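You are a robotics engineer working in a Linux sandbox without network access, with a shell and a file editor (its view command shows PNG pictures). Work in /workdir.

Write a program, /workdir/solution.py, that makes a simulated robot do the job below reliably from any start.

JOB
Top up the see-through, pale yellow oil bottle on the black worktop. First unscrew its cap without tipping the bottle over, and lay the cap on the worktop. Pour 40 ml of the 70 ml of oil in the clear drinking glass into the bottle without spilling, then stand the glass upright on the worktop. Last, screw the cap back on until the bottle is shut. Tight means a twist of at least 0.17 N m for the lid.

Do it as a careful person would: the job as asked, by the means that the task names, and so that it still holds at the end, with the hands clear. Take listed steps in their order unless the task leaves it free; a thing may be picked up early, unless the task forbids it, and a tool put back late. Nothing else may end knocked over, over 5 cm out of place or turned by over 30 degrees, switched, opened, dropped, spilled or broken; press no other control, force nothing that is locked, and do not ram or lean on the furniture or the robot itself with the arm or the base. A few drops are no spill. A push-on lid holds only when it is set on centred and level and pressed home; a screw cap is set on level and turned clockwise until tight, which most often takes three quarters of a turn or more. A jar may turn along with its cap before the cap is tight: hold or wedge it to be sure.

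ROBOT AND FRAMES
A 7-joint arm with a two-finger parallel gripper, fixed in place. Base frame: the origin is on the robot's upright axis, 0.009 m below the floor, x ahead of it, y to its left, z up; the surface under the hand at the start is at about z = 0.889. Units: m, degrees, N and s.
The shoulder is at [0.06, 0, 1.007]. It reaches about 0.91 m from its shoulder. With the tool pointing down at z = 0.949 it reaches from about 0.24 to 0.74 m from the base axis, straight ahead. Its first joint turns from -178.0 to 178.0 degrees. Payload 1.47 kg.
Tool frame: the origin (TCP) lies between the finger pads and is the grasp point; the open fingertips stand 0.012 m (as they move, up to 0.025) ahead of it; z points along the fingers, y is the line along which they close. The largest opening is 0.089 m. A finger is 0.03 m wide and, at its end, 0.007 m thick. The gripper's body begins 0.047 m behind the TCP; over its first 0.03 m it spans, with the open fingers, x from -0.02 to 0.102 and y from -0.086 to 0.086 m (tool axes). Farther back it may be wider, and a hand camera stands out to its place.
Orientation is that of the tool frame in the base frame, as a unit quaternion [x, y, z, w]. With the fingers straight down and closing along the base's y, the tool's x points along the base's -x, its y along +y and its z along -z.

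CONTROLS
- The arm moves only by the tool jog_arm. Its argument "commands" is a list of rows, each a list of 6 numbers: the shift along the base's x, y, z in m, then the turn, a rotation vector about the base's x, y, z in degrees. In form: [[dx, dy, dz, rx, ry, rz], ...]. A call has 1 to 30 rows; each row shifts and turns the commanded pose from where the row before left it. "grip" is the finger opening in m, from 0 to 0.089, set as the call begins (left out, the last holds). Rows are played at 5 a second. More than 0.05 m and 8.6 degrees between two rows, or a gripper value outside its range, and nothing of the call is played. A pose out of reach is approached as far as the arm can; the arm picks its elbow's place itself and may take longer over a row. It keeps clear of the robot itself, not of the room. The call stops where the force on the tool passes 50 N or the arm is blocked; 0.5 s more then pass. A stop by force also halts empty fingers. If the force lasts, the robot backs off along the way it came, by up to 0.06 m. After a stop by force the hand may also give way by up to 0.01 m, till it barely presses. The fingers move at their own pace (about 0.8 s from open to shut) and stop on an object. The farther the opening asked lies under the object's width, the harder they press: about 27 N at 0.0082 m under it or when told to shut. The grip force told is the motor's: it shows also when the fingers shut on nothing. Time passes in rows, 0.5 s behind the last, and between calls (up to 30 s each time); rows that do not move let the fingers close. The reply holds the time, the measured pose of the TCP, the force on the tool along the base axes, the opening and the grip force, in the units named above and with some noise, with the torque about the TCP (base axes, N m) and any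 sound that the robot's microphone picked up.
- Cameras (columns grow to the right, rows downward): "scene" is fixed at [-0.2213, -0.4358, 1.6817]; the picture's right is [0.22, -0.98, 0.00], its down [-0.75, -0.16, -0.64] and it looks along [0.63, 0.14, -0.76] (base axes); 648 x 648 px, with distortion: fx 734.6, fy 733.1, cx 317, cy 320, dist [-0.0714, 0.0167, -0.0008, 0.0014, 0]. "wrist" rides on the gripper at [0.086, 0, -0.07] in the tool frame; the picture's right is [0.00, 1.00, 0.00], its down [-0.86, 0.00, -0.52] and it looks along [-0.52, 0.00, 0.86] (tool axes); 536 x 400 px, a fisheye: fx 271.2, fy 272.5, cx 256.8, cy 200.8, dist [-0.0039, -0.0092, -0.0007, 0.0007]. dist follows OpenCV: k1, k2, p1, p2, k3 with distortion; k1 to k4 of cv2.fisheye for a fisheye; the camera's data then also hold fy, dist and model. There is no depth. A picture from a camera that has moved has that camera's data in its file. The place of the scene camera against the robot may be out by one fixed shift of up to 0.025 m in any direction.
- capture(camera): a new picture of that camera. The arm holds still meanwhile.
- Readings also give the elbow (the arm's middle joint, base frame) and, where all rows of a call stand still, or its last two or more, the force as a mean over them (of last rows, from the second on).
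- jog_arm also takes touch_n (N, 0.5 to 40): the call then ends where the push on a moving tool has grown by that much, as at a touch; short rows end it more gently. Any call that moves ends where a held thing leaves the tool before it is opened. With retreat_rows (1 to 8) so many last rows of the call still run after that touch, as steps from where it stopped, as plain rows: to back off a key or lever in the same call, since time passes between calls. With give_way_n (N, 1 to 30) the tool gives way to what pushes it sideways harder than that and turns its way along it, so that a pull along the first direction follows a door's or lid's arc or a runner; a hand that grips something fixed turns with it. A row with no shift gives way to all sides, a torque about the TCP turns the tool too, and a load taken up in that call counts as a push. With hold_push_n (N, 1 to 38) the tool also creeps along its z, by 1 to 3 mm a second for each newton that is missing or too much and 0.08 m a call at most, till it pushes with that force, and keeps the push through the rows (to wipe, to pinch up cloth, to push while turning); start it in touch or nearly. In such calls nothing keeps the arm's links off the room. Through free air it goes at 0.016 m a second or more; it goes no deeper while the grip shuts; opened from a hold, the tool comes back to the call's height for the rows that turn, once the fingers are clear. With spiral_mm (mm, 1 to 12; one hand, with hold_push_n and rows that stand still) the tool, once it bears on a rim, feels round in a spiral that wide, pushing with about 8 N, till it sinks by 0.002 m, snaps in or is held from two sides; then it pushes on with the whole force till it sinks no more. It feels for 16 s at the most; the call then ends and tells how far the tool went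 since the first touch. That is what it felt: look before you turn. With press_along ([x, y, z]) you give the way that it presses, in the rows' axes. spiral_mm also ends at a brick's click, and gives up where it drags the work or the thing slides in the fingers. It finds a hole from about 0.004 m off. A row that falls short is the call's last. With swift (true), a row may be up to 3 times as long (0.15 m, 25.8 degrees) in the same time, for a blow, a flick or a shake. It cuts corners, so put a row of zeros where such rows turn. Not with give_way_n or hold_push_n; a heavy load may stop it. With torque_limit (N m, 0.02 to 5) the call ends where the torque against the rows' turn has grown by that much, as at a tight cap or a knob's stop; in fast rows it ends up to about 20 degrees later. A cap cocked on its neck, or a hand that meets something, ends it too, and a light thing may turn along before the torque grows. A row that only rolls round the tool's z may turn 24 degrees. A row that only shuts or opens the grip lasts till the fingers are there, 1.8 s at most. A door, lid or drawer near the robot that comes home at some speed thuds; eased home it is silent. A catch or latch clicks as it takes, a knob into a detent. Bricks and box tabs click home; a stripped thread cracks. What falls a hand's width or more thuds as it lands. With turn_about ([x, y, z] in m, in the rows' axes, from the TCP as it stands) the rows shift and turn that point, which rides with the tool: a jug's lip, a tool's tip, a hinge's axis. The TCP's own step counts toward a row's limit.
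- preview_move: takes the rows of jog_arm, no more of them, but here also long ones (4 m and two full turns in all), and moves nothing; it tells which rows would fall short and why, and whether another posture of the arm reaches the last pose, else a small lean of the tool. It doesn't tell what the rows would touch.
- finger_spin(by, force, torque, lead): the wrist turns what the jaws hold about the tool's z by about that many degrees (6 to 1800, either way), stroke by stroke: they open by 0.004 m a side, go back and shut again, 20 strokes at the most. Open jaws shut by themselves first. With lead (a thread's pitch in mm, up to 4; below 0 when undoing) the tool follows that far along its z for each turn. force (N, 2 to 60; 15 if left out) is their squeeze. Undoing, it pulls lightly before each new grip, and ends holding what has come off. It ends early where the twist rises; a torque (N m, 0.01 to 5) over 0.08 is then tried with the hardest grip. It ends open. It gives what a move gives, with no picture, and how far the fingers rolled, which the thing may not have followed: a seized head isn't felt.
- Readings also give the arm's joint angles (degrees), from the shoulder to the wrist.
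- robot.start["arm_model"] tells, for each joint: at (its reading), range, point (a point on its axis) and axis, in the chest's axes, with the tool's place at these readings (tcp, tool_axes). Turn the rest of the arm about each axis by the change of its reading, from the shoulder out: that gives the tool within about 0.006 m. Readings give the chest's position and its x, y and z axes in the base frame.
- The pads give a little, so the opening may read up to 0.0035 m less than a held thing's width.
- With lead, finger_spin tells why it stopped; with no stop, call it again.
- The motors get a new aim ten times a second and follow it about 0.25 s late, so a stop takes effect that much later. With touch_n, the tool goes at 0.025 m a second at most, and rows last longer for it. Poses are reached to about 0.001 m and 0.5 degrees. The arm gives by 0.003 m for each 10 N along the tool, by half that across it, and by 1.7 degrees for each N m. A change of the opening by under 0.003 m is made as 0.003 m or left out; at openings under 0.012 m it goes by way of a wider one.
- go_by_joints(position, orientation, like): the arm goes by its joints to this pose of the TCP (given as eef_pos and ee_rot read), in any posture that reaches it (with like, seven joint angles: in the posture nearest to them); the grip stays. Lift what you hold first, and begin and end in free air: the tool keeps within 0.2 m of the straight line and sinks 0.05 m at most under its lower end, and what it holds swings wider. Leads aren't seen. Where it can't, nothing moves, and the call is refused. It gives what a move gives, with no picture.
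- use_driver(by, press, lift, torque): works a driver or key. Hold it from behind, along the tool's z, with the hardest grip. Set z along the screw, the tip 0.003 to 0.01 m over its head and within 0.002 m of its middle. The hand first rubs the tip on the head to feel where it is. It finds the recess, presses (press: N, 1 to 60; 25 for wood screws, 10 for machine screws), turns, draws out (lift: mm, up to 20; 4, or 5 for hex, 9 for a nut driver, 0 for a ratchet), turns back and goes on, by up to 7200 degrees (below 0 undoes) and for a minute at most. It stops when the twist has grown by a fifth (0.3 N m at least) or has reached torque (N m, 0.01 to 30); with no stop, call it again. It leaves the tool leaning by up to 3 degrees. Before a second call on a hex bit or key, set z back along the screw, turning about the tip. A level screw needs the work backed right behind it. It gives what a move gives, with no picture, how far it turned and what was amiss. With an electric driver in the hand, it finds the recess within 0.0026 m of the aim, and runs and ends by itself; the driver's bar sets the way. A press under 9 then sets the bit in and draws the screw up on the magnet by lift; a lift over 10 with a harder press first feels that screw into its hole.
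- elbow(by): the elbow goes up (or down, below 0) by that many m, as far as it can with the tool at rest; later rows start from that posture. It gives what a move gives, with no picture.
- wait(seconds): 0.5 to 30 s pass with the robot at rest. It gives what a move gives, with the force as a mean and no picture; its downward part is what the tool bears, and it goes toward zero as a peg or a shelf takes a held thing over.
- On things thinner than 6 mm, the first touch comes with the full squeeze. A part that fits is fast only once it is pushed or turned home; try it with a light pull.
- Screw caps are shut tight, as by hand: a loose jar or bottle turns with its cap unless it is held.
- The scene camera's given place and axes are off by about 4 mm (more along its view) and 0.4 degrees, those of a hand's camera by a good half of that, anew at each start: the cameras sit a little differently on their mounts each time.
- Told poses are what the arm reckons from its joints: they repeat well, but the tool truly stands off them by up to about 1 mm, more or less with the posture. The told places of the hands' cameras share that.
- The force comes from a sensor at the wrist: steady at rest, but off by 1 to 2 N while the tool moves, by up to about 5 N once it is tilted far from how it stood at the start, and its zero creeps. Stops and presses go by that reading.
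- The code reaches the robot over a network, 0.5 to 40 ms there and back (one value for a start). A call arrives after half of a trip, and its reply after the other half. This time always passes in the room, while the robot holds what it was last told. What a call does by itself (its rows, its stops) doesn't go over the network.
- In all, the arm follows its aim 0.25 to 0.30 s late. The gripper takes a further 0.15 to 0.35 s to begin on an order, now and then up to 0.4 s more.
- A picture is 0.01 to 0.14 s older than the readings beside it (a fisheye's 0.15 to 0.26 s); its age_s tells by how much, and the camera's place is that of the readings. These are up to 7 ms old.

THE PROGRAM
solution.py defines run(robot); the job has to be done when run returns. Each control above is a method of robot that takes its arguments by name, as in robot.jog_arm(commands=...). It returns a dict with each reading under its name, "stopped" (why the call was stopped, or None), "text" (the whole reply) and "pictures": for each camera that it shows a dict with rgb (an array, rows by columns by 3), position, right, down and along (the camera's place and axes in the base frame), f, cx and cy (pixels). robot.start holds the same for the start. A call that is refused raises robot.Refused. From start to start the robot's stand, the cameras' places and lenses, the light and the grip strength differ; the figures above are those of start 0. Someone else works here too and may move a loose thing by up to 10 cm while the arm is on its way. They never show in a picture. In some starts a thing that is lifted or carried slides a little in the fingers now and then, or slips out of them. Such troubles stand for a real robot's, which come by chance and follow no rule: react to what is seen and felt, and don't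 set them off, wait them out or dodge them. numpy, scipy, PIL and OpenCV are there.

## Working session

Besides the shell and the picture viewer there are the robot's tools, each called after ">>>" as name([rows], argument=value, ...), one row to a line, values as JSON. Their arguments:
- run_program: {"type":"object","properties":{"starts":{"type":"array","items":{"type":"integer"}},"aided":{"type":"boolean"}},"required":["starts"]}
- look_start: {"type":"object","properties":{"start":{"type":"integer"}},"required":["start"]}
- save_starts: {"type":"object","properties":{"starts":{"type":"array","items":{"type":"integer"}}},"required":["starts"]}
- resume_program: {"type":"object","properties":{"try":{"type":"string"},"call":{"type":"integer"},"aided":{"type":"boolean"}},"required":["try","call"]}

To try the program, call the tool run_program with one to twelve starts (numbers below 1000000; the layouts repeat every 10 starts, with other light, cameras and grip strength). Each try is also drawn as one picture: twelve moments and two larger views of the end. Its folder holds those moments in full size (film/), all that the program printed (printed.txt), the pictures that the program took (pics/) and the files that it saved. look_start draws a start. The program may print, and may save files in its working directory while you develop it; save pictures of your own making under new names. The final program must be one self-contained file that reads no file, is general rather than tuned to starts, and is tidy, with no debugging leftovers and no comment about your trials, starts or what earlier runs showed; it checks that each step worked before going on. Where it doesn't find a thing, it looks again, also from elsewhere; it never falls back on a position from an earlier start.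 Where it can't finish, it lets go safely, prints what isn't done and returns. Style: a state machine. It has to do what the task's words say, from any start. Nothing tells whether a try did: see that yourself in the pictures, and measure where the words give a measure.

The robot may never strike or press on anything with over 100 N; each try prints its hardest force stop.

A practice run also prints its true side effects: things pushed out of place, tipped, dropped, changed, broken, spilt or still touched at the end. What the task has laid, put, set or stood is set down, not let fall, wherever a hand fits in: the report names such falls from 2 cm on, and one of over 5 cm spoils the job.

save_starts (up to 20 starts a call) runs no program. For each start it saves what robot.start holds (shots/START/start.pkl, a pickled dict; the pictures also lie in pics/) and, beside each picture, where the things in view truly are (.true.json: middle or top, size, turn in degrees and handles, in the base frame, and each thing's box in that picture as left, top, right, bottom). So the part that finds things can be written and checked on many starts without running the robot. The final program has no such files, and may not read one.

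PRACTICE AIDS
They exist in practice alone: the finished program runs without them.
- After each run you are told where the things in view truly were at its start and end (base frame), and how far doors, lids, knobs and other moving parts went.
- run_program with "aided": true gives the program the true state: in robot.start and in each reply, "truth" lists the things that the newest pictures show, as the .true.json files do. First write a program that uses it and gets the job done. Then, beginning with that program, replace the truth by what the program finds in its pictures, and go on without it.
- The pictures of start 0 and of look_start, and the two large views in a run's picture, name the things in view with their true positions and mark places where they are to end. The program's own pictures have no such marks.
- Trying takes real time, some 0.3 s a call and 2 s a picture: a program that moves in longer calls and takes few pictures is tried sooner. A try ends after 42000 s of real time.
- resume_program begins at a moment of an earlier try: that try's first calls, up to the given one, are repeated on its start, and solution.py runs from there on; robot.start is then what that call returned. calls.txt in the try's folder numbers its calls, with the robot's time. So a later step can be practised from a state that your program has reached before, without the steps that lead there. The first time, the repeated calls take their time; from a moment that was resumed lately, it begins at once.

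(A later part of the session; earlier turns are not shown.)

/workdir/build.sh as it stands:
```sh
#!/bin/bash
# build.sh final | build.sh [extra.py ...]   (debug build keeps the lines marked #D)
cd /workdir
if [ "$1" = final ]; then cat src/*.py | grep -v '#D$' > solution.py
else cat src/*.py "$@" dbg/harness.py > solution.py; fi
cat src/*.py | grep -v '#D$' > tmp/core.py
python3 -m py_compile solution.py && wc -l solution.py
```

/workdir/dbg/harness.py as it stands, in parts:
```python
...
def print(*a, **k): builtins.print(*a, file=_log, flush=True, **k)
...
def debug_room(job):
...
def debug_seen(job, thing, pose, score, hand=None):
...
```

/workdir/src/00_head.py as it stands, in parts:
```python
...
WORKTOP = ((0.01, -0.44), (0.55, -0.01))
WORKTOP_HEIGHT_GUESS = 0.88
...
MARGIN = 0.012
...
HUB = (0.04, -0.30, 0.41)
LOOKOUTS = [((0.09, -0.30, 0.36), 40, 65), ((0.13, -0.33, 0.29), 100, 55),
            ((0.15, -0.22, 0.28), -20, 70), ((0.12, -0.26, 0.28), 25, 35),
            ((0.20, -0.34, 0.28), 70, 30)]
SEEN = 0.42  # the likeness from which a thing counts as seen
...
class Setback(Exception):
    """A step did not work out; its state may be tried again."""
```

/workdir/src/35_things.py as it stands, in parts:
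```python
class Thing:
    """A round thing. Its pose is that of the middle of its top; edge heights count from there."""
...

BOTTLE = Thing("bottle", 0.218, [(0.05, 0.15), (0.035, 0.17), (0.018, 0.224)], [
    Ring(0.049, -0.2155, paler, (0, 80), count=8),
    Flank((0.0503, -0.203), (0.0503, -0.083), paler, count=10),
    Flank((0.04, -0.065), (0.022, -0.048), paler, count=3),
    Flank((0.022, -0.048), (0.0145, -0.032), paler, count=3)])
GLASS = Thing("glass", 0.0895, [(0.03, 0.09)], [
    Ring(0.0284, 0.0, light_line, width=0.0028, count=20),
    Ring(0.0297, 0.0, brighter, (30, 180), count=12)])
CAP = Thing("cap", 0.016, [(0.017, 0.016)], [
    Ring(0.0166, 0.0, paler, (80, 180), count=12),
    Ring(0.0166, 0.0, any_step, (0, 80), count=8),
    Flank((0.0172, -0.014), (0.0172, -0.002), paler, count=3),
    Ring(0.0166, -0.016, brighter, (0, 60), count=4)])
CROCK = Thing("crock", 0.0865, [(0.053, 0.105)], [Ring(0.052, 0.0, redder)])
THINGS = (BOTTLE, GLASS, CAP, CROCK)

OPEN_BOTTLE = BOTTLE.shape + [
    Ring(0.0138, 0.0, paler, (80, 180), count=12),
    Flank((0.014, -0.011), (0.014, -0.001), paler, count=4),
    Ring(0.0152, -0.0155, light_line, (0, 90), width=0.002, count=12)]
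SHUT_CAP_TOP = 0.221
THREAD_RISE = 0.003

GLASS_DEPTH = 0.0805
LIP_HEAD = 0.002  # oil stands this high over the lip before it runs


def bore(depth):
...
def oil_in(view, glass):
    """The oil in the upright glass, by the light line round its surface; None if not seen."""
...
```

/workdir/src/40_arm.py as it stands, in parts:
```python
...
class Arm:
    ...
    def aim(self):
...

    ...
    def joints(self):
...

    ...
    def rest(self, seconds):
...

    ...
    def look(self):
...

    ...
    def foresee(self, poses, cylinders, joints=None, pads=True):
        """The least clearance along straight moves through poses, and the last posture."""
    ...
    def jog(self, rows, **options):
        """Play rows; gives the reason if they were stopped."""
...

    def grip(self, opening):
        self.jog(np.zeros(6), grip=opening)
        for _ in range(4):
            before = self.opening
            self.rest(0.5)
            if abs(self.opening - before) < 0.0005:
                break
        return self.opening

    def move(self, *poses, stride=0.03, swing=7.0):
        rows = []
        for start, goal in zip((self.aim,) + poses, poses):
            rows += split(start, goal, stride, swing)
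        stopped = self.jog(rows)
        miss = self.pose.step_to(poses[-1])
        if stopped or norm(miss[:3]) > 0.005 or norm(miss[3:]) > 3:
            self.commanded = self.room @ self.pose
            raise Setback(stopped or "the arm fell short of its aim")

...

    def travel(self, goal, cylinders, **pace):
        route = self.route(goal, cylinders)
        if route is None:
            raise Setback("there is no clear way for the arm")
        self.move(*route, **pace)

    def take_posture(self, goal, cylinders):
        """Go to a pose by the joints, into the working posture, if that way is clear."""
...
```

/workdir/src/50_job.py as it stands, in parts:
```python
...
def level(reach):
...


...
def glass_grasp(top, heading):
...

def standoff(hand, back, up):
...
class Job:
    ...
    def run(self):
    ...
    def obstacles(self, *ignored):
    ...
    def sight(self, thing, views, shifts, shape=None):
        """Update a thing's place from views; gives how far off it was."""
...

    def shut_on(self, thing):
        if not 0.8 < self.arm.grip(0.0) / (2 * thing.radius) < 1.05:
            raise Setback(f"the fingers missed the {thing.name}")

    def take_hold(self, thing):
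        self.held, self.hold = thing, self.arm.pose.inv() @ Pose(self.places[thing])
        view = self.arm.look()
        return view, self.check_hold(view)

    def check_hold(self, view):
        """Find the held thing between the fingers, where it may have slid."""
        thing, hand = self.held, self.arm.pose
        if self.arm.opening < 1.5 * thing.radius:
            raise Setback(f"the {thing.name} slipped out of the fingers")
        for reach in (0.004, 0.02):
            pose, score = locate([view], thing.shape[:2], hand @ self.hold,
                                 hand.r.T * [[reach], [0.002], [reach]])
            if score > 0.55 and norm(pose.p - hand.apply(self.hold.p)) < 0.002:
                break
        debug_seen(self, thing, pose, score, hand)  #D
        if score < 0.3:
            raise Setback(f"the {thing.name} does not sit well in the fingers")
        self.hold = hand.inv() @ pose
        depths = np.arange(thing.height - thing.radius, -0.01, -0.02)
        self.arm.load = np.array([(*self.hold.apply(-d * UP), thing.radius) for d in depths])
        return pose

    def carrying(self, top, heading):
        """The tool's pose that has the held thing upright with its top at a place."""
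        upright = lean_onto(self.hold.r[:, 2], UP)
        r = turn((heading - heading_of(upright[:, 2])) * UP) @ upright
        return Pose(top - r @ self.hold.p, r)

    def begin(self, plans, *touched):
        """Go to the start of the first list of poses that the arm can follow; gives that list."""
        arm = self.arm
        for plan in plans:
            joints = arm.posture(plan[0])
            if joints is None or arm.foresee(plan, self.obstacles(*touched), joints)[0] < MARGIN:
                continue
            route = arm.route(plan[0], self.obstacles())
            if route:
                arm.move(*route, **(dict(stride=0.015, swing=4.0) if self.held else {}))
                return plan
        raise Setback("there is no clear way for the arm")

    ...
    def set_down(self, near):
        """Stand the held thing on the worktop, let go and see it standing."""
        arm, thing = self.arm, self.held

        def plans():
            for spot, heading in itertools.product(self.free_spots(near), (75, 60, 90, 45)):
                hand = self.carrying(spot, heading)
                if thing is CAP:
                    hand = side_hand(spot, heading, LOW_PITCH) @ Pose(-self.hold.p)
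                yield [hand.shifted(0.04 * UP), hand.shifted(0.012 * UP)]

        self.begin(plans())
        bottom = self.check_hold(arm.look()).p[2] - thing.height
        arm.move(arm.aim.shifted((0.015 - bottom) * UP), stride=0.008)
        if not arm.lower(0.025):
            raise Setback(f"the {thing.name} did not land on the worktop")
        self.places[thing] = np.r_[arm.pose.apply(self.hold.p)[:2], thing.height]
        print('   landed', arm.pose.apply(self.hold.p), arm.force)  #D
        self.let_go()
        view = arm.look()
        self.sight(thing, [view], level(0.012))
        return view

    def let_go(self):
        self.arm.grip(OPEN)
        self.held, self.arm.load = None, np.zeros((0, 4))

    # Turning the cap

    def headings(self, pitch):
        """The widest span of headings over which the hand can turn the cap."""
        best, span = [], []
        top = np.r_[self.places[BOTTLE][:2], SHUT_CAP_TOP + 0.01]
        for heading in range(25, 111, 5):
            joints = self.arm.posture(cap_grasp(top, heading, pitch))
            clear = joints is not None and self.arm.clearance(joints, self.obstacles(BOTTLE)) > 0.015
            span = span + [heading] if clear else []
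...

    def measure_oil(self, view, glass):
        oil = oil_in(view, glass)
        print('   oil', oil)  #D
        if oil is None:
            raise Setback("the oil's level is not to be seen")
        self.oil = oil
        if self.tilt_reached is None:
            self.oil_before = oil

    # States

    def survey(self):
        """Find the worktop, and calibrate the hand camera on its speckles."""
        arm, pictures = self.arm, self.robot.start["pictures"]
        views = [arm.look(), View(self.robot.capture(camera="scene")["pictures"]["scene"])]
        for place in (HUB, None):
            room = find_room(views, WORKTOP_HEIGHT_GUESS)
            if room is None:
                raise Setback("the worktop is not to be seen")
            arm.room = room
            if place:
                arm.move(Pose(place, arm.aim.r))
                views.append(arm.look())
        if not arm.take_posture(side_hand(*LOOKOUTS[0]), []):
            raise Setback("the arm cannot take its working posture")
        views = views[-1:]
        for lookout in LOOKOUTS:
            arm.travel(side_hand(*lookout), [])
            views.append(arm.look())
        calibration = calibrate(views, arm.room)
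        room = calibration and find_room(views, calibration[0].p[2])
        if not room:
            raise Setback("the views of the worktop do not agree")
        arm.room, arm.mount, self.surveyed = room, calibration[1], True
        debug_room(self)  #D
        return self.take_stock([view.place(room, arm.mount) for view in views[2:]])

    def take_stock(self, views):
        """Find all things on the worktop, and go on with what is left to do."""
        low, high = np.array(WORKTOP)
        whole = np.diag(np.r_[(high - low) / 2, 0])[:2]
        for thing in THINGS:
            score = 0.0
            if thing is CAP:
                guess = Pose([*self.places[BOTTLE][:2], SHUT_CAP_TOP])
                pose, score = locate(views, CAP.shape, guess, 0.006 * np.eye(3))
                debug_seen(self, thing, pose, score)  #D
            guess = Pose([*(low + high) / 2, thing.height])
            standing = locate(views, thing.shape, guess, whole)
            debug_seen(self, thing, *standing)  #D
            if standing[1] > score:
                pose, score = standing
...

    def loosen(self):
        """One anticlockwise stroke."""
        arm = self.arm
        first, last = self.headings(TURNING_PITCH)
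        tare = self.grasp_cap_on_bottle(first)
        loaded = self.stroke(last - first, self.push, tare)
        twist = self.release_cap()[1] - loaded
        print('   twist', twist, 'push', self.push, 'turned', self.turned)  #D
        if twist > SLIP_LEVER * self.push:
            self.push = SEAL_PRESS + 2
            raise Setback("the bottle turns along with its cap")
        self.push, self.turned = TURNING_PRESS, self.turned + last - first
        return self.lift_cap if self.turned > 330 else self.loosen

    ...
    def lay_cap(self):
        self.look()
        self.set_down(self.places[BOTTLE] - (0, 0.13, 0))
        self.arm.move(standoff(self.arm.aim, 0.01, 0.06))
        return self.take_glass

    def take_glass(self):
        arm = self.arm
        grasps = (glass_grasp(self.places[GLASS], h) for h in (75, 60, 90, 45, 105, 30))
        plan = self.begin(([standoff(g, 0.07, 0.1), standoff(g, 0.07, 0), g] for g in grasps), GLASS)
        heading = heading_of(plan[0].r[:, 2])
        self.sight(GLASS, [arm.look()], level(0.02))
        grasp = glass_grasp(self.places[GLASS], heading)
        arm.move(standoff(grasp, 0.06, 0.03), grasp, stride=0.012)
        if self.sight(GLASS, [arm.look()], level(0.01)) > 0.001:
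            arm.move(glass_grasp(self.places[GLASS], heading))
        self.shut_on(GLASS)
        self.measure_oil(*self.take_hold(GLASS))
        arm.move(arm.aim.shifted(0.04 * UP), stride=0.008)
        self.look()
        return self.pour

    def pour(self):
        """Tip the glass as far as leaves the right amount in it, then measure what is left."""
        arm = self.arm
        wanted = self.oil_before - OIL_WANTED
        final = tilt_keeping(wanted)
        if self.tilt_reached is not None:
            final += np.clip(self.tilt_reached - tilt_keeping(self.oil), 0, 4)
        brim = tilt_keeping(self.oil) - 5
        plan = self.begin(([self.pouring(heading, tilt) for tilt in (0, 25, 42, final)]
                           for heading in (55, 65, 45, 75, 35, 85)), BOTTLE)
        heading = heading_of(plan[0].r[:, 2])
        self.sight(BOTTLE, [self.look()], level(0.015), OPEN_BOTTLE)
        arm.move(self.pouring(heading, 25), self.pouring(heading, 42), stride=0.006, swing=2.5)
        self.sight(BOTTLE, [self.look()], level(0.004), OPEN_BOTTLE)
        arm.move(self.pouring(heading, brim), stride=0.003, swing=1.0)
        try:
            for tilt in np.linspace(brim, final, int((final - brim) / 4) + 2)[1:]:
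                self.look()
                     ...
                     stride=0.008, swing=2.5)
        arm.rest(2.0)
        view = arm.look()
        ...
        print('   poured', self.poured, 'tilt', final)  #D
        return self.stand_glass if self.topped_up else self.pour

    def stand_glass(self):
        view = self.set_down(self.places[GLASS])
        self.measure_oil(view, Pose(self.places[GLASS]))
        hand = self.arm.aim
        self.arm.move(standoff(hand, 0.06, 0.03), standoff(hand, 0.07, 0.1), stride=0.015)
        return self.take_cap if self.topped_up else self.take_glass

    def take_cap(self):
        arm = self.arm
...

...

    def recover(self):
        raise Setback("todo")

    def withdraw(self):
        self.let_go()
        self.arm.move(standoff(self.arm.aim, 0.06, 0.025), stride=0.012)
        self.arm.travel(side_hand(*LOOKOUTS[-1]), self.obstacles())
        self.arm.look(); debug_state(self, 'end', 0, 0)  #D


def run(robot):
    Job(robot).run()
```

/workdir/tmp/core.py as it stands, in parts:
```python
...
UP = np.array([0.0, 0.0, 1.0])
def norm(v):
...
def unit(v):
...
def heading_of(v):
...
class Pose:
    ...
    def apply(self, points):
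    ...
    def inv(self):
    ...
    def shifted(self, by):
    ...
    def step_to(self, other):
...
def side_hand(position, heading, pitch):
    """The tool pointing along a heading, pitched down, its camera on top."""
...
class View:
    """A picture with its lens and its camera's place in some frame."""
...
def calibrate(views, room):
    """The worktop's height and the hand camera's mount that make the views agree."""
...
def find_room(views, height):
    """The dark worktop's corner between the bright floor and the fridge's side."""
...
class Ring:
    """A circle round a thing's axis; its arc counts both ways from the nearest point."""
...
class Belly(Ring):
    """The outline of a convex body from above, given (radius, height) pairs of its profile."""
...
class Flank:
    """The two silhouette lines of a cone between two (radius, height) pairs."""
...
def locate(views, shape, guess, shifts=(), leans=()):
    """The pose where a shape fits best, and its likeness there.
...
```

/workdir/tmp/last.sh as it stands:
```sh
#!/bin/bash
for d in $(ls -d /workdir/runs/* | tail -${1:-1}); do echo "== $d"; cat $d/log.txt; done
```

View /workdir/tmp/a.png

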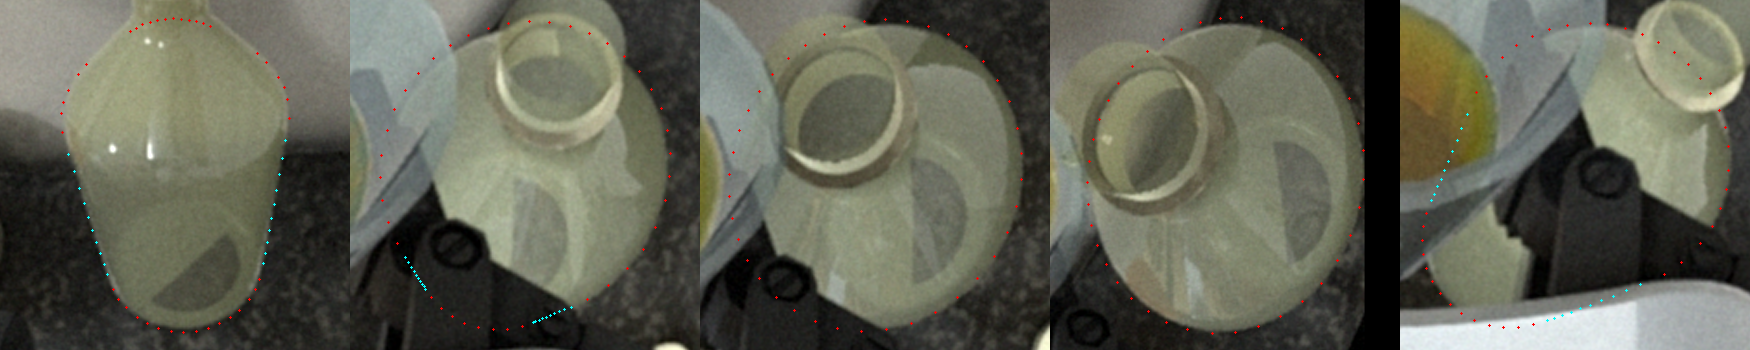

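```bash
cd /workdir && python3 - <<'E'
import re
def sub(s,a,b):
    assert a in s,a
    return s.replace(a,b)
def between(s,a,b,new):
    i=s.index(a);j=s.index(b,i+1);return s[:i]+new+s[j:]
s=open('src/35_things.py').read()
s=between(s,'BOTTLE = Thing','GLASS_DEPTH =','''BOTTLE = Thing("bottle", 0.218, [(0.05, 0.15), (0.035, 0.17), (0.018, 0.224)], [
    Belly([(0.0485, -0.2155), (0.0497, -0.21), (0.0497, -0.083), (0.0485, -0.076),
           (0.0466, -0.072)], paler, count=20),
    Flank((0.05, -0.203), (0.05, -0.083), paler, count=10),
    Flank((0.04, -0.065), (0.022, -0.048), paler, count=3),
    Flank((0.022, -0.048), (0.0145, -0.032), paler, count=3)])
GLASS = Thing("glass", 0.0895, [(0.03, 0.09)], [
    Ring(0.0284, 0.0, light_line, width=0.0028, count=20),
    Ring(0.0297, 0.0, brighter, (30, 180), count=12)])
CAP = Thing("cap", 0.016, [(0.017, 0.016)], [
    Ring(0.0166, -0.001, paler, (80, 180), count=12),
    Ring(0.0166, -0.001, any_step, (0, 80), count=8),
    Flank((0.0172, -0.014), (0.0172, -0.003), paler, count=3),
    Ring(0.0166, -0.016, brighter, (0, 60), count=4)])
CROCK = Thing("crock", 0.0865, [(0.053, 0.105)], [Ring(0.052, 0.0, redder)])

OPEN_BOTTLE = BOTTLE.shape + [
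    Ring(0.013, 0.0, paler, (70, 180), count=14),
    Flank((0.0135, -0.011), (0.0135, -0.001), paler, count=3),
    Ring(0.0153, -0.0153, any_step, count=14)]
IN_HAND = {
    GLASS: [Ring(0.0298, 0.0, glassier, (25, 180), count=28), Ring(0.027, 0.0, any_step, count=10)],
    CAP: [Ring(0.0166, -0.001, any_step), Ring(0.0166, -0.001, paler, (60, 180), count=8)]}

SHUT_CAP_TOP = 0.2215
THREAD_RISE = 0.003
''')
open('src/35_things.py','w').write(s)

s=open('src/40_arm.py').read()
s=between(s,'    def grip(','    def move(','''    def grip(self, opening):
        self.jog(np.zeros(6), grip=opening)
        if abs(self.opening - opening) > 0.002:
            self.rest(0.6)
        return self.opening

''')
s=sub(s,'''    def travel(self, goal, cylinders, **pace):
        route = self.route(goal, cylinders)
        if route is None:
            raise Setback("there is no clear way for the arm")
        self.move(*route, **pace)
''','''    def travel(self, goal, cylinders):
        """Go to a pose, keeping the elbow up; gives whether there was a clear way."""
        route = self.route(goal, cylinders)
        for pose in route or []:
            self.move(pose, stride=0.015, swing=4.0)
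            if abs(self.joints[2]) > 30:
                before = self.joints  #D
                self.reply = self.robot.elbow(by=0.2)
                print('   elbow', before, self.joints, self.pose.step_to(self.aim))  #D
        return bool(route)
''')
open('src/40_arm.py','w').write(s)

s=open('src/50_job.py').read()
s=between(s,'    def shut_on(','    def carrying(','''    def shut_on(self, thing):
        if not 0.86 < self.arm.grip(0.0) / (2 * thing.radius) < 1.05:
            raise Setback(f"the fingers missed the {thing.name}")

    def take_hold(self, thing):
        """Note how a thing sits in the shut fingers while it still stands at a known height."""
        self.sight(thing, [self.arm.look()], level(0.004), IN_HAND[thing])
        self.held = thing
        self.note_hold(Pose(self.places[thing]))

    def note_hold(self, pose):
        thing, self.hold = self.held, self.arm.pose.inv() @ pose
        depths = np.arange(thing.height - thing.radius, -0.01, -0.02)
        self.arm.load = np.array([(*self.hold.apply(-d * UP), thing.radius) for d in depths])

    def check_hold(self, view):
        """The held thing's pose, found anew if it has slid in the fingers."""
        thing, hand = self.held, self.arm.pose
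        if self.arm.opening < 1.5 * thing.radius:
            raise Setback(f"the {thing.name} slipped out of the fingers")
        before = hand @ self.hold
        ray, sideways = unit(before.p - view.pose.p), hand.r[:, 1]
        across = np.cross(ray, sideways)
        pose, score = locate([view], IN_HAND[thing], before, [0.002 * sideways, 0.008 * across])
        debug_seen(self, thing, pose, score, hand)  #D
        if score < SEEN or norm(pose.p - before.p) > 0.001:
            pose, score = locate([view], IN_HAND[thing], before,
                                 [0.003 * sideways, 0.018 * across, 0.024 * ray])
            print('   SLID?', end=''); debug_seen(self, thing, pose, score, hand)  #D
            if score < 0.3:
                raise Setback(f"the {thing.name} does not sit well in the fingers")
            self.note_hold(pose)
        return hand @ self.hold

''')
s=sub(s,'''            route = arm.route(plan[0], self.obstacles())
            if route:
                arm.move(*route, **(dict(stride=0.015, swing=4.0) if self.held else {}))
                return plan
''','''            if arm.travel(plan[0], self.obstacles()):
                return plan
''')
s=sub(s,'''        self.let_go()
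        view = arm.look()
        self.sight(thing, [view], level(0.012))
        return view
''','''        self.let_go()
''').replace("Stand the held thing on the worktop, let go and see it standing.","Stand the held thing on the worktop and let go.")
s=sub(s,'''    # Turning the cap
''','''    def back_off(self):
        """Draw the fingers away from whatever they are round."""
        arm = self.arm
        ways = [[standoff(arm.aim, back, up)] for back, up in ((0.07, 0.04), (0.07, 0), (0, 0.06))]
        gaps = [min(MARGIN, arm.foresee(way, self.obstacles(), pads=False)[0]) for way in ways]
        if arm.aim.p[2] < 0.27:
            arm.move(*ways[np.argmax(gaps)], stride=0.012)

    # Turning the cap
''')
s=between(s,'    def measure_oil(','    # States','')
s=between(s,'    def survey(','    def loosen(','''    def survey(self):
        """Find the worktop, and calibrate the hand camera on its speckles."""
        arm = self.arm
        views = [arm.look(), View(self.robot.capture(camera="scene")["pictures"]["scene"])]
        for place in (HUB, None):
            room = find_room(views, WORKTOP_HEIGHT_GUESS)
            if room is None:
                raise Setback("the worktop is not to be seen")
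            arm.room = room
            if place:
                arm.move(Pose(place, arm.aim.r))
                views.append(arm.look())
        views = views[-1:] + self.look_round()
        calibration = calibrate(views, arm.room)
        room = calibration and find_room(views, calibration[0].p[2])
        if not room:
            raise Setback("the views of the worktop do not agree")
        arm.room, arm.mount, self.surveyed = room, calibration[1], True
        debug_room(self)  #D
        return self.take_stock([view.place(room, arm.mount) for view in views[-4:]])

    def look_round(self):
        views = [self.arm.look() for lookout in LOOKOUTS
                 if self.arm.take_posture(side_hand(*lookout), self.obstacles())]
        if len(views) < 3:
            raise Setback("the arm cannot get to its lookouts")
        return views

    def take_stock(self, views):
        """Find all things on the worktop, and go on with what is left to do."""
        low, high = np.array(WORKTOP)
        whole = np.diag(np.r_[(high - low) / 2, 0])[:2]
        for thing in (BOTTLE, GLASS, CROCK, CAP):
            pose, score = locate(views, thing.shape, Pose([*(low + high) / 2, thing.height]), whole)
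            debug_seen(self, thing, pose, score)  #D
            if thing is CAP and score < 0.62:
                guess = Pose([*self.places[BOTTLE][:2], SHUT_CAP_TOP])
                pose, score = locate(views, CAP.shape, guess, 0.006 * np.eye(3))
                debug_seen(self, thing, pose, score)  #D
            if score < SEEN:
                raise Setback(f"the {thing.name} is not to be seen")
            self.places[thing] = pose.p
        if self.topped_up:
            return self.tighten if self.capped else self.take_cap
        return self.loosen if self.capped else self.reach_glass

''')
s=sub(s,'''        self.set_down(self.places[BOTTLE] - (0, 0.13, 0))
        self.arm.move(standoff(self.arm.aim, 0.01, 0.06))
        return self.take_glass

    def take_glass(self):''','''        self.set_down(self.places[BOTTLE] - (0, 0.13, 0))
        self.back_off()
        self.sight(CAP, [self.look()], level(0.015))
        return self.reach_glass

    def reach_glass(self):''')
s=between(s,'        if self.sight(GLASS, [arm.look()], level(0.01))','    def pour(','''        return self.gauge

    def gauge(self):
        """With the open fingers round the standing glass, read how much oil is in it."""
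        view = self.look()
        self.sight(GLASS, [view], level(0.012))
        oil = oil_in(view, Pose(self.places[GLASS]))
        if oil is None:
            raise Setback("the oil's level is not to be seen")
        self.oil = oil
        if self.tilt_reached is None:
            self.oil_before = oil
        print('   oil', oil, 'poured', self.poured, 'tilt', self.tilt_reached)  #D
        if not self.topped_up:
            return self.lift_glass
        self.back_off()
        return self.take_cap

    def lift_glass(self):
        arm = self.arm
        arm.move(glass_grasp(self.places[GLASS], heading_of(arm.aim.r[:, 2])), stride=0.005)
        self.shut_on(GLASS)
        self.take_hold(GLASS)
        arm.move(arm.aim.shifted(0.04 * UP), stride=0.008)
        self.look()
        return self.pour

''')
s=sub(s,", then measure what is left","")
s=sub(s,"        self.sight(BOTTLE, [self.look()], level(0.004), OPEN_BOTTLE)\n","        debug_seen(self, BOTTLE, *locate([self.look()], OPEN_BOTTLE, Pose(self.places[BOTTLE]), level(0.004)))  #D\n")
s=between(s,'        arm.rest(2.0)','    def take_cap(','''        return self.stand_glass

    def stand_glass(self):
        self.set_down(self.places[GLASS])
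        return self.gauge

''')
s=between(s,'    def recover(','def run(robot)','''    def recover(self):
        """Put down what is held, get clear and look where everything is."""
        if not self.surveyed:
            return self.survey
        if self.held and self.arm.opening > 1.5 * self.held.radius:
            self.set_down(self.places[self.held])
        self.let_go()
        self.back_off()
        self.begin([[side_hand(*LOOKOUTS[-1])]])
        return self.take_stock(self.look_round()[-4:])

    def withdraw(self):
        self.let_go()
        self.back_off()
        self.begin([[side_hand(*LOOKOUTS[-1])]])
        self.arm.look(); debug_seen(self, CAP, Pose(self.places[CAP]), 0)  #D


''')
open('src/50_job.py','w').write(s)
s=open('src/00_head.py').read()
s=sub(s,"((0.12, -0.26, 0.28), 25, 35)","((0.18, -0.24, 0.28), 30, 40)")
open('src/00_head.py','w').write(s)
open('tmp/ed.py','w').write('''def sub(s,a,b):
    assert a in s,a
    return s.replace(a,b)
def between(s,a,b,new):
    i=s.index(a);j=s.index(b,i+1);return s[:i]+new+s[j:]
class F:
    def __init__(s,n):
        import glob;s.f=glob.glob('/workdir/src/'+n+'*')[0] if n[0].isdigit() else n;s.s=open(s.f).read()
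    def sub(s,a,b): s.s=sub(s.s,a,b);open(s.f,'w').write(s.s);return s
    def between(s,a,b,n): s.s=between(s.s,a,b,n);open(s.f,'w').write(s.s);return s
''')
E
./build.sh
```

```text
1336 solution.py
```

>>> run_program(starts=[2], aided=true)

```text
start 2: the program ran to its end; ended at 384 s after 267 calls; force stops 0; side effects: none; picture: runs/015_start2/film.png
truly, at the start (base frame, m): olive oil bottle middle [0.287, 0.586, 0.988], turned 46.0 degrees; table glass middle [0.339, 0.315, 0.924], turned 46.0 degrees; end worktop top [0.381, 0.362, 0.879], turned -44.0 degrees; souvenir magnet middle [-0.109, 0.462, 1.276], turned -44.0 degrees; lid middle [0.287, 0.586, 1.093], turned 46.0 degrees; calendar magnet middle [-0.114, 0.467, 1.182], turned -44.0 degrees; wooden lid middle [0.148, 0.469, 0.968], turned 46.0 degrees; salt crock middle [0.148, 0.469, 0.917], turned 46.0 degrees; round magnet middle [-0.187, 0.534, 1.183], turned -44.0 degrees
truly, at the end (base frame, m): olive oil bottle middle [0.285, 0.588, 0.988], turned 52.0 degrees; table glass middle [0.338, 0.312, 0.924], turned 50.0 degrees; end worktop top [0.381, 0.362, 0.879], turned -44.0 degrees; lid middle [0.379, 0.495, 0.887], turned 48.0 degrees; kitchen top drawer middle [0.322, 0.43, 0.768], slid to 0.0 (shut 0.0, open 0.405); salt crock middle [0.148, 0.469, 0.917], turned 46.0 degrees; wooden lid middle [0.148, 0.469, 0.968], turned 46.0 degrees; kitchen upper drawer middle [0.318, 0.426, 0.642], slid to 0.0 (shut 0.0, open 0.405); kitchen lower drawer middle [0.318, 0.426, 0.502], slid to 0.0 (shut 0.0, open 0.405)
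truly, parts that move: kitchen top drawer slides from 0 (shut) to 405 (open) mm: 0 at the start, 0 to 0 on the way, 0 at the end; kitchen upper drawer slides from 0 (shut) to 405 (open) mm: 0 at the start, 0 to 0 on the way, 0 at the end; kitchen lower drawer slides from 0 (shut) to 405 (open) mm: 0 at the start, 0 to 0 on the way, 0 at the end
```

```bash
cd /workdir; tmp/last.sh 1 | awk '/\[loosen/{n++} /\[lift_cap/{n=0} n<2 || /twist/'
```

```text
== /workdir/runs/015_start2
[survey] call 0 t 0.0
   mount [-0.9  2.6  1.5] room [-0.0073  0.4207  0.8789] 46.0 err [ 0.0103  0.0071 -0.0001  0.      0.     -0.3997]
   21 seen bottle [322.2 -97.1 218. ] s0.65 err [-1.2 -0.2 -0.1] tilt 0.0/0 yaw 46.0
   21 seen glass [ 163.7 -323.3   89.5] s0.78 err [-0.9 -0.8 -0.4] tilt 0.0/0 yaw 46.0
   21 seen crock [143.4 -81.5  86.5] s0.62 err [ 0.7 -3.4 -2.6] tilt 0.0/0 yaw 46.0
   21 seen cap [ 173.3 -334.2   16. ] s0.47 err [-150.1 -237.3 -206.1] tilt 0.0/0 yaw 46.0 rel 0.0
   21 seen cap [322.3 -96.8 222.4] s0.59 err [-1.1  0.1  0.3] tilt 0.0/0 yaw 46.0 rel 0.0
[loosen] call 21 t 22.7
   24 seen cap [322.4 -97.  222.4] s0.65 err [-1.  -0.2  0.3] tilt 0.0/0 yaw 46.0 rel 0.0
   27 seen cap [323.  -96.4 221.2] s0.67 err [-0.4  0.5 -0.9] tilt 0.0/0 yaw 46.0 rel 0.0
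   38 turn [-0.0025 -0.0013 -0.0299] p [ 317.  -105.   223.7] F [-0.1  0.8 35.8] Mz -0.3 op 0.0336 J [  30.    2.   28.  119.  105.   42. -123.]
   39 turn [-0.0025 -0.0013 -0.0299] p [ 319.5 -106.5  223.5] F [-0.6 -0.7 38.2] Mz -0.13 op 0.0336 J [  27.   10.   26.  110.   87.   58. -118.]
   45 turn [-0.0028 -0.0013 -0.0281] p [ 321.9 -107.   223.4] F [ 5.3  1.6 37.7] Mz -0.07 op 0.0336 J [  26.   21.   25.   96.   73.   73. -114.]
   51 turn [-0.0014 -0.0011 -0.0263] p [ 324.4 -107.   223.5] F [ 3.2 -0.4 36.8] Mz -0.12 op 0.0336 J [  28.   34.   26.   78.   62.   86. -110.]
   twist 0.07655017396629345 push 36.0 turned 0.0
   twist 0.048255861728056 push 22.0 turned 60.0
   twist 0.022954717987418535 push 22.0 turned 120.0
   twist -0.04270864089574614 push 22.0 turned 180.0
   twist 0.1023900393033484 push 22.0 turned 240.0
   twist -0.017978866185239258 push 22.0 turned 300.0
[lift_cap] call 180 t 255.4
   182 seen cap [323.3 -94.6 224.7] s0.65 err [-0.2 -0.5 -0.4] tilt 0.0/0 yaw 42.0 rel 350.0
   185 seen cap [323.3 -94.4 224.7] s0.65 err [-0.2 -0.4 -0.5] tilt 0.0/0 yaw 42.0 rel 350.0
   192 seen cap [323.6 -93.9 224.7] s0.64 err [ 0.1  0.2 -0.5] tilt 0.0/0 yaw 42.0 rel 350.0
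   195 lift 0.055 p [ 319.3 -104.   231.1] F [ 0.2  0.4 -0. ] Mz 0.01 op 0.0332 J [  22.    9.   32.  109.   84.   56. -113.]
   198 lift 0.205 p [ 319.4 -104.   236.4] F [-0.2 -0.1 -0.2] Mz -0.04 op 0.0332 J [  22.    9.   32.  109.   84.   57. -112.]
   201 lift 0.035 p [ 319.1 -104.1  252.2] F [ 0.1 -0.  -0. ] Mz 0.02 op 0.0332 J [  22.    8.   32.  108.   83.   57. -110.]
[lay_cap] call 201 t 277.3
   203 held cap [-0.  -0.1 10.9] s0.58 err [-0.9 -0.1 -0.7] tilt 0.0/0 yaw 42.0 rel 350.0
   elbow [  22.     8.1   32.1  107.6   82.7   57.2 -109.7] [  22.     8.1   32.1  107.6   82.7   57.2 -109.7] [ 0.0008  0.0005  0.0012  0.0066  0.0469 -0.2291]
   210 held cap [ 0.2  0.2 11.1] s0.81 err [-0.1 -0.   0. ] tilt 7.1/7 yaw 47.0 rel 355.0
   landed [ 0.3222 -0.2253  0.0199] [-0.0719 -0.0695  0.4   ]
   216 seen cap [ 321.  -226.7   16. ] s0.88 err [-0.8 -0.4 -0.1] tilt 0.0/0 yaw 48.0 rel 356.0
[reach_glass] call 216 t 297.6
   220 seen glass [ 164.3 -323.4   89.5] s0.76 err [-0.3 -0.8 -0.4] tilt 0.0/0 yaw 46.0
[gauge] call 221 t 306.8
   223 seen glass [ 164.6 -323.3   89.5] s0.68 err [ 0.  -0.7 -0.4] tilt 0.0/0 yaw 46.0
   oil 70.54578595055311 poured 0.0 tilt None
[lift_glass] call 223 t 307.9
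   228 seen glass [ 164.6 -322.8   89.5] s0.74 err [-0.  -0.3 -0.4] tilt 0.0/0 yaw 47.0
   231 held glass [ 44.7   0.5 -16. ] s0.71 err [ 0.9  0.5 -0.7] tilt 0.0/0 yaw 47.0
[pour] call 231 t 316.1
   elbow [  20.6  -15.6   44.2  129.4  103.4   39.5 -109.4] [  50.   -11.1   18.3  128.8  100.4   32.4 -111.3] [ 0.0006 -0.0005 -0.0003  0.2045  0.206   0.3006]
   235 held glass [ 45.3   0.2 -15.6] s0.47 err [ 0.6  0.8 -0.6] tilt 0.3/4 yaw 28.0
   SLID?   235 held glass [ 45.5   0.2 -16.3] s0.50 err [ 0.3  0.3 -0.2] tilt 0.3/4 yaw 28.0
   235 seen bottle [324.6 -94.2 218. ] s0.61 err [ 1.2 -0.2 -0.1] tilt 0.0/0 yaw 52.0
   238 held glass [ 45.7   0.2 -16.1] s0.52 err [-0.6  1.2 -1. ] tilt 41.4/42 yaw 29.0
   238 seen bottle [323.5 -94.4 218. ] s0.52 err [ 0.1 -0.3 -0.1] tilt 0.0/0 yaw 52.0
   241 held glass [ 45.7   0.3 -16.1] s0.50 err [-0.1  1.3 -0.8] tilt 53.0/54 yaw 30.0
   244 held glass [ 45.5   0.1 -16.3] s0.49 err [-0.3  0.9 -0.5] tilt 56.6/57 yaw 31.0
   247 held glass [ 45.7  -0.1 -16.1] s0.49 err [-0.2  0.9 -0.2] tilt 60.5/61 yaw 31.0
   250 held glass [ 45.8   0.2 -16.1] s0.49 err [-0.4  1.2 -0.5] tilt 64.1/65 yaw 31.0
   253 held glass [ 45.8  -0.1 -16. ] s0.47 err [-0.7  1.2 -0.6] tilt 67.7/69 yaw 32.0
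   257 held glass [ 46.    0.1 -15.9] s0.46 err [-0.6  1.  -0.8] tilt 71.5/72 yaw 33.0
[stand_glass] call 259 t 370.7
   262 held glass [ 49.3   0.5 -13.5] s0.61 err [ 1.3  3.4 -1.9] tilt 0.5/4 yaw 49.0
   SLID?   262 held glass [ 49.9  -0.1 -15.5] s0.70 err [ 0.2  2.  -0.7] tilt 0.5/4 yaw 49.0
   landed [ 0.1612 -0.3195  0.091 ] [-0.2853 -0.1365 -0.5   ]
[gauge] call 265 t 382.8
   267 seen glass [ 161.6 -323.6   89.5] s0.57 err [-0.1  0.3 -0.4] tilt 0.0/0 yaw 50.0
gauge: the oil's level is not to be seen
calls 267 clock None cpu 14
```

```bash
cd /workdir && wc -l src/* dbg/* && cat build.sh
```

```text
   55 src/00_head.py
   70 src/05_geom.py
  138 src/10_view.py
   40 src/20_room.py
  128 src/30_outline.py
   68 src/35_things.py
  274 src/40_arm.py
  511 src/50_job.py
   52 dbg/harness.py
   22 dbg/x1.py
 1358 total
#!/bin/bash
# build.sh final | build.sh [extra.py ...]   (debug build keeps the lines marked #D)
cd /workdir
if [ "$1" = final ]; then cat src/*.py | grep -v '#D$' > solution.py
else cat src/*.py "$@" dbg/harness.py > solution.py; fi
cat src/*.py | grep -v '#D$' > tmp/core.py
python3 -m py_compile solution.py && wc -l solution.py
```

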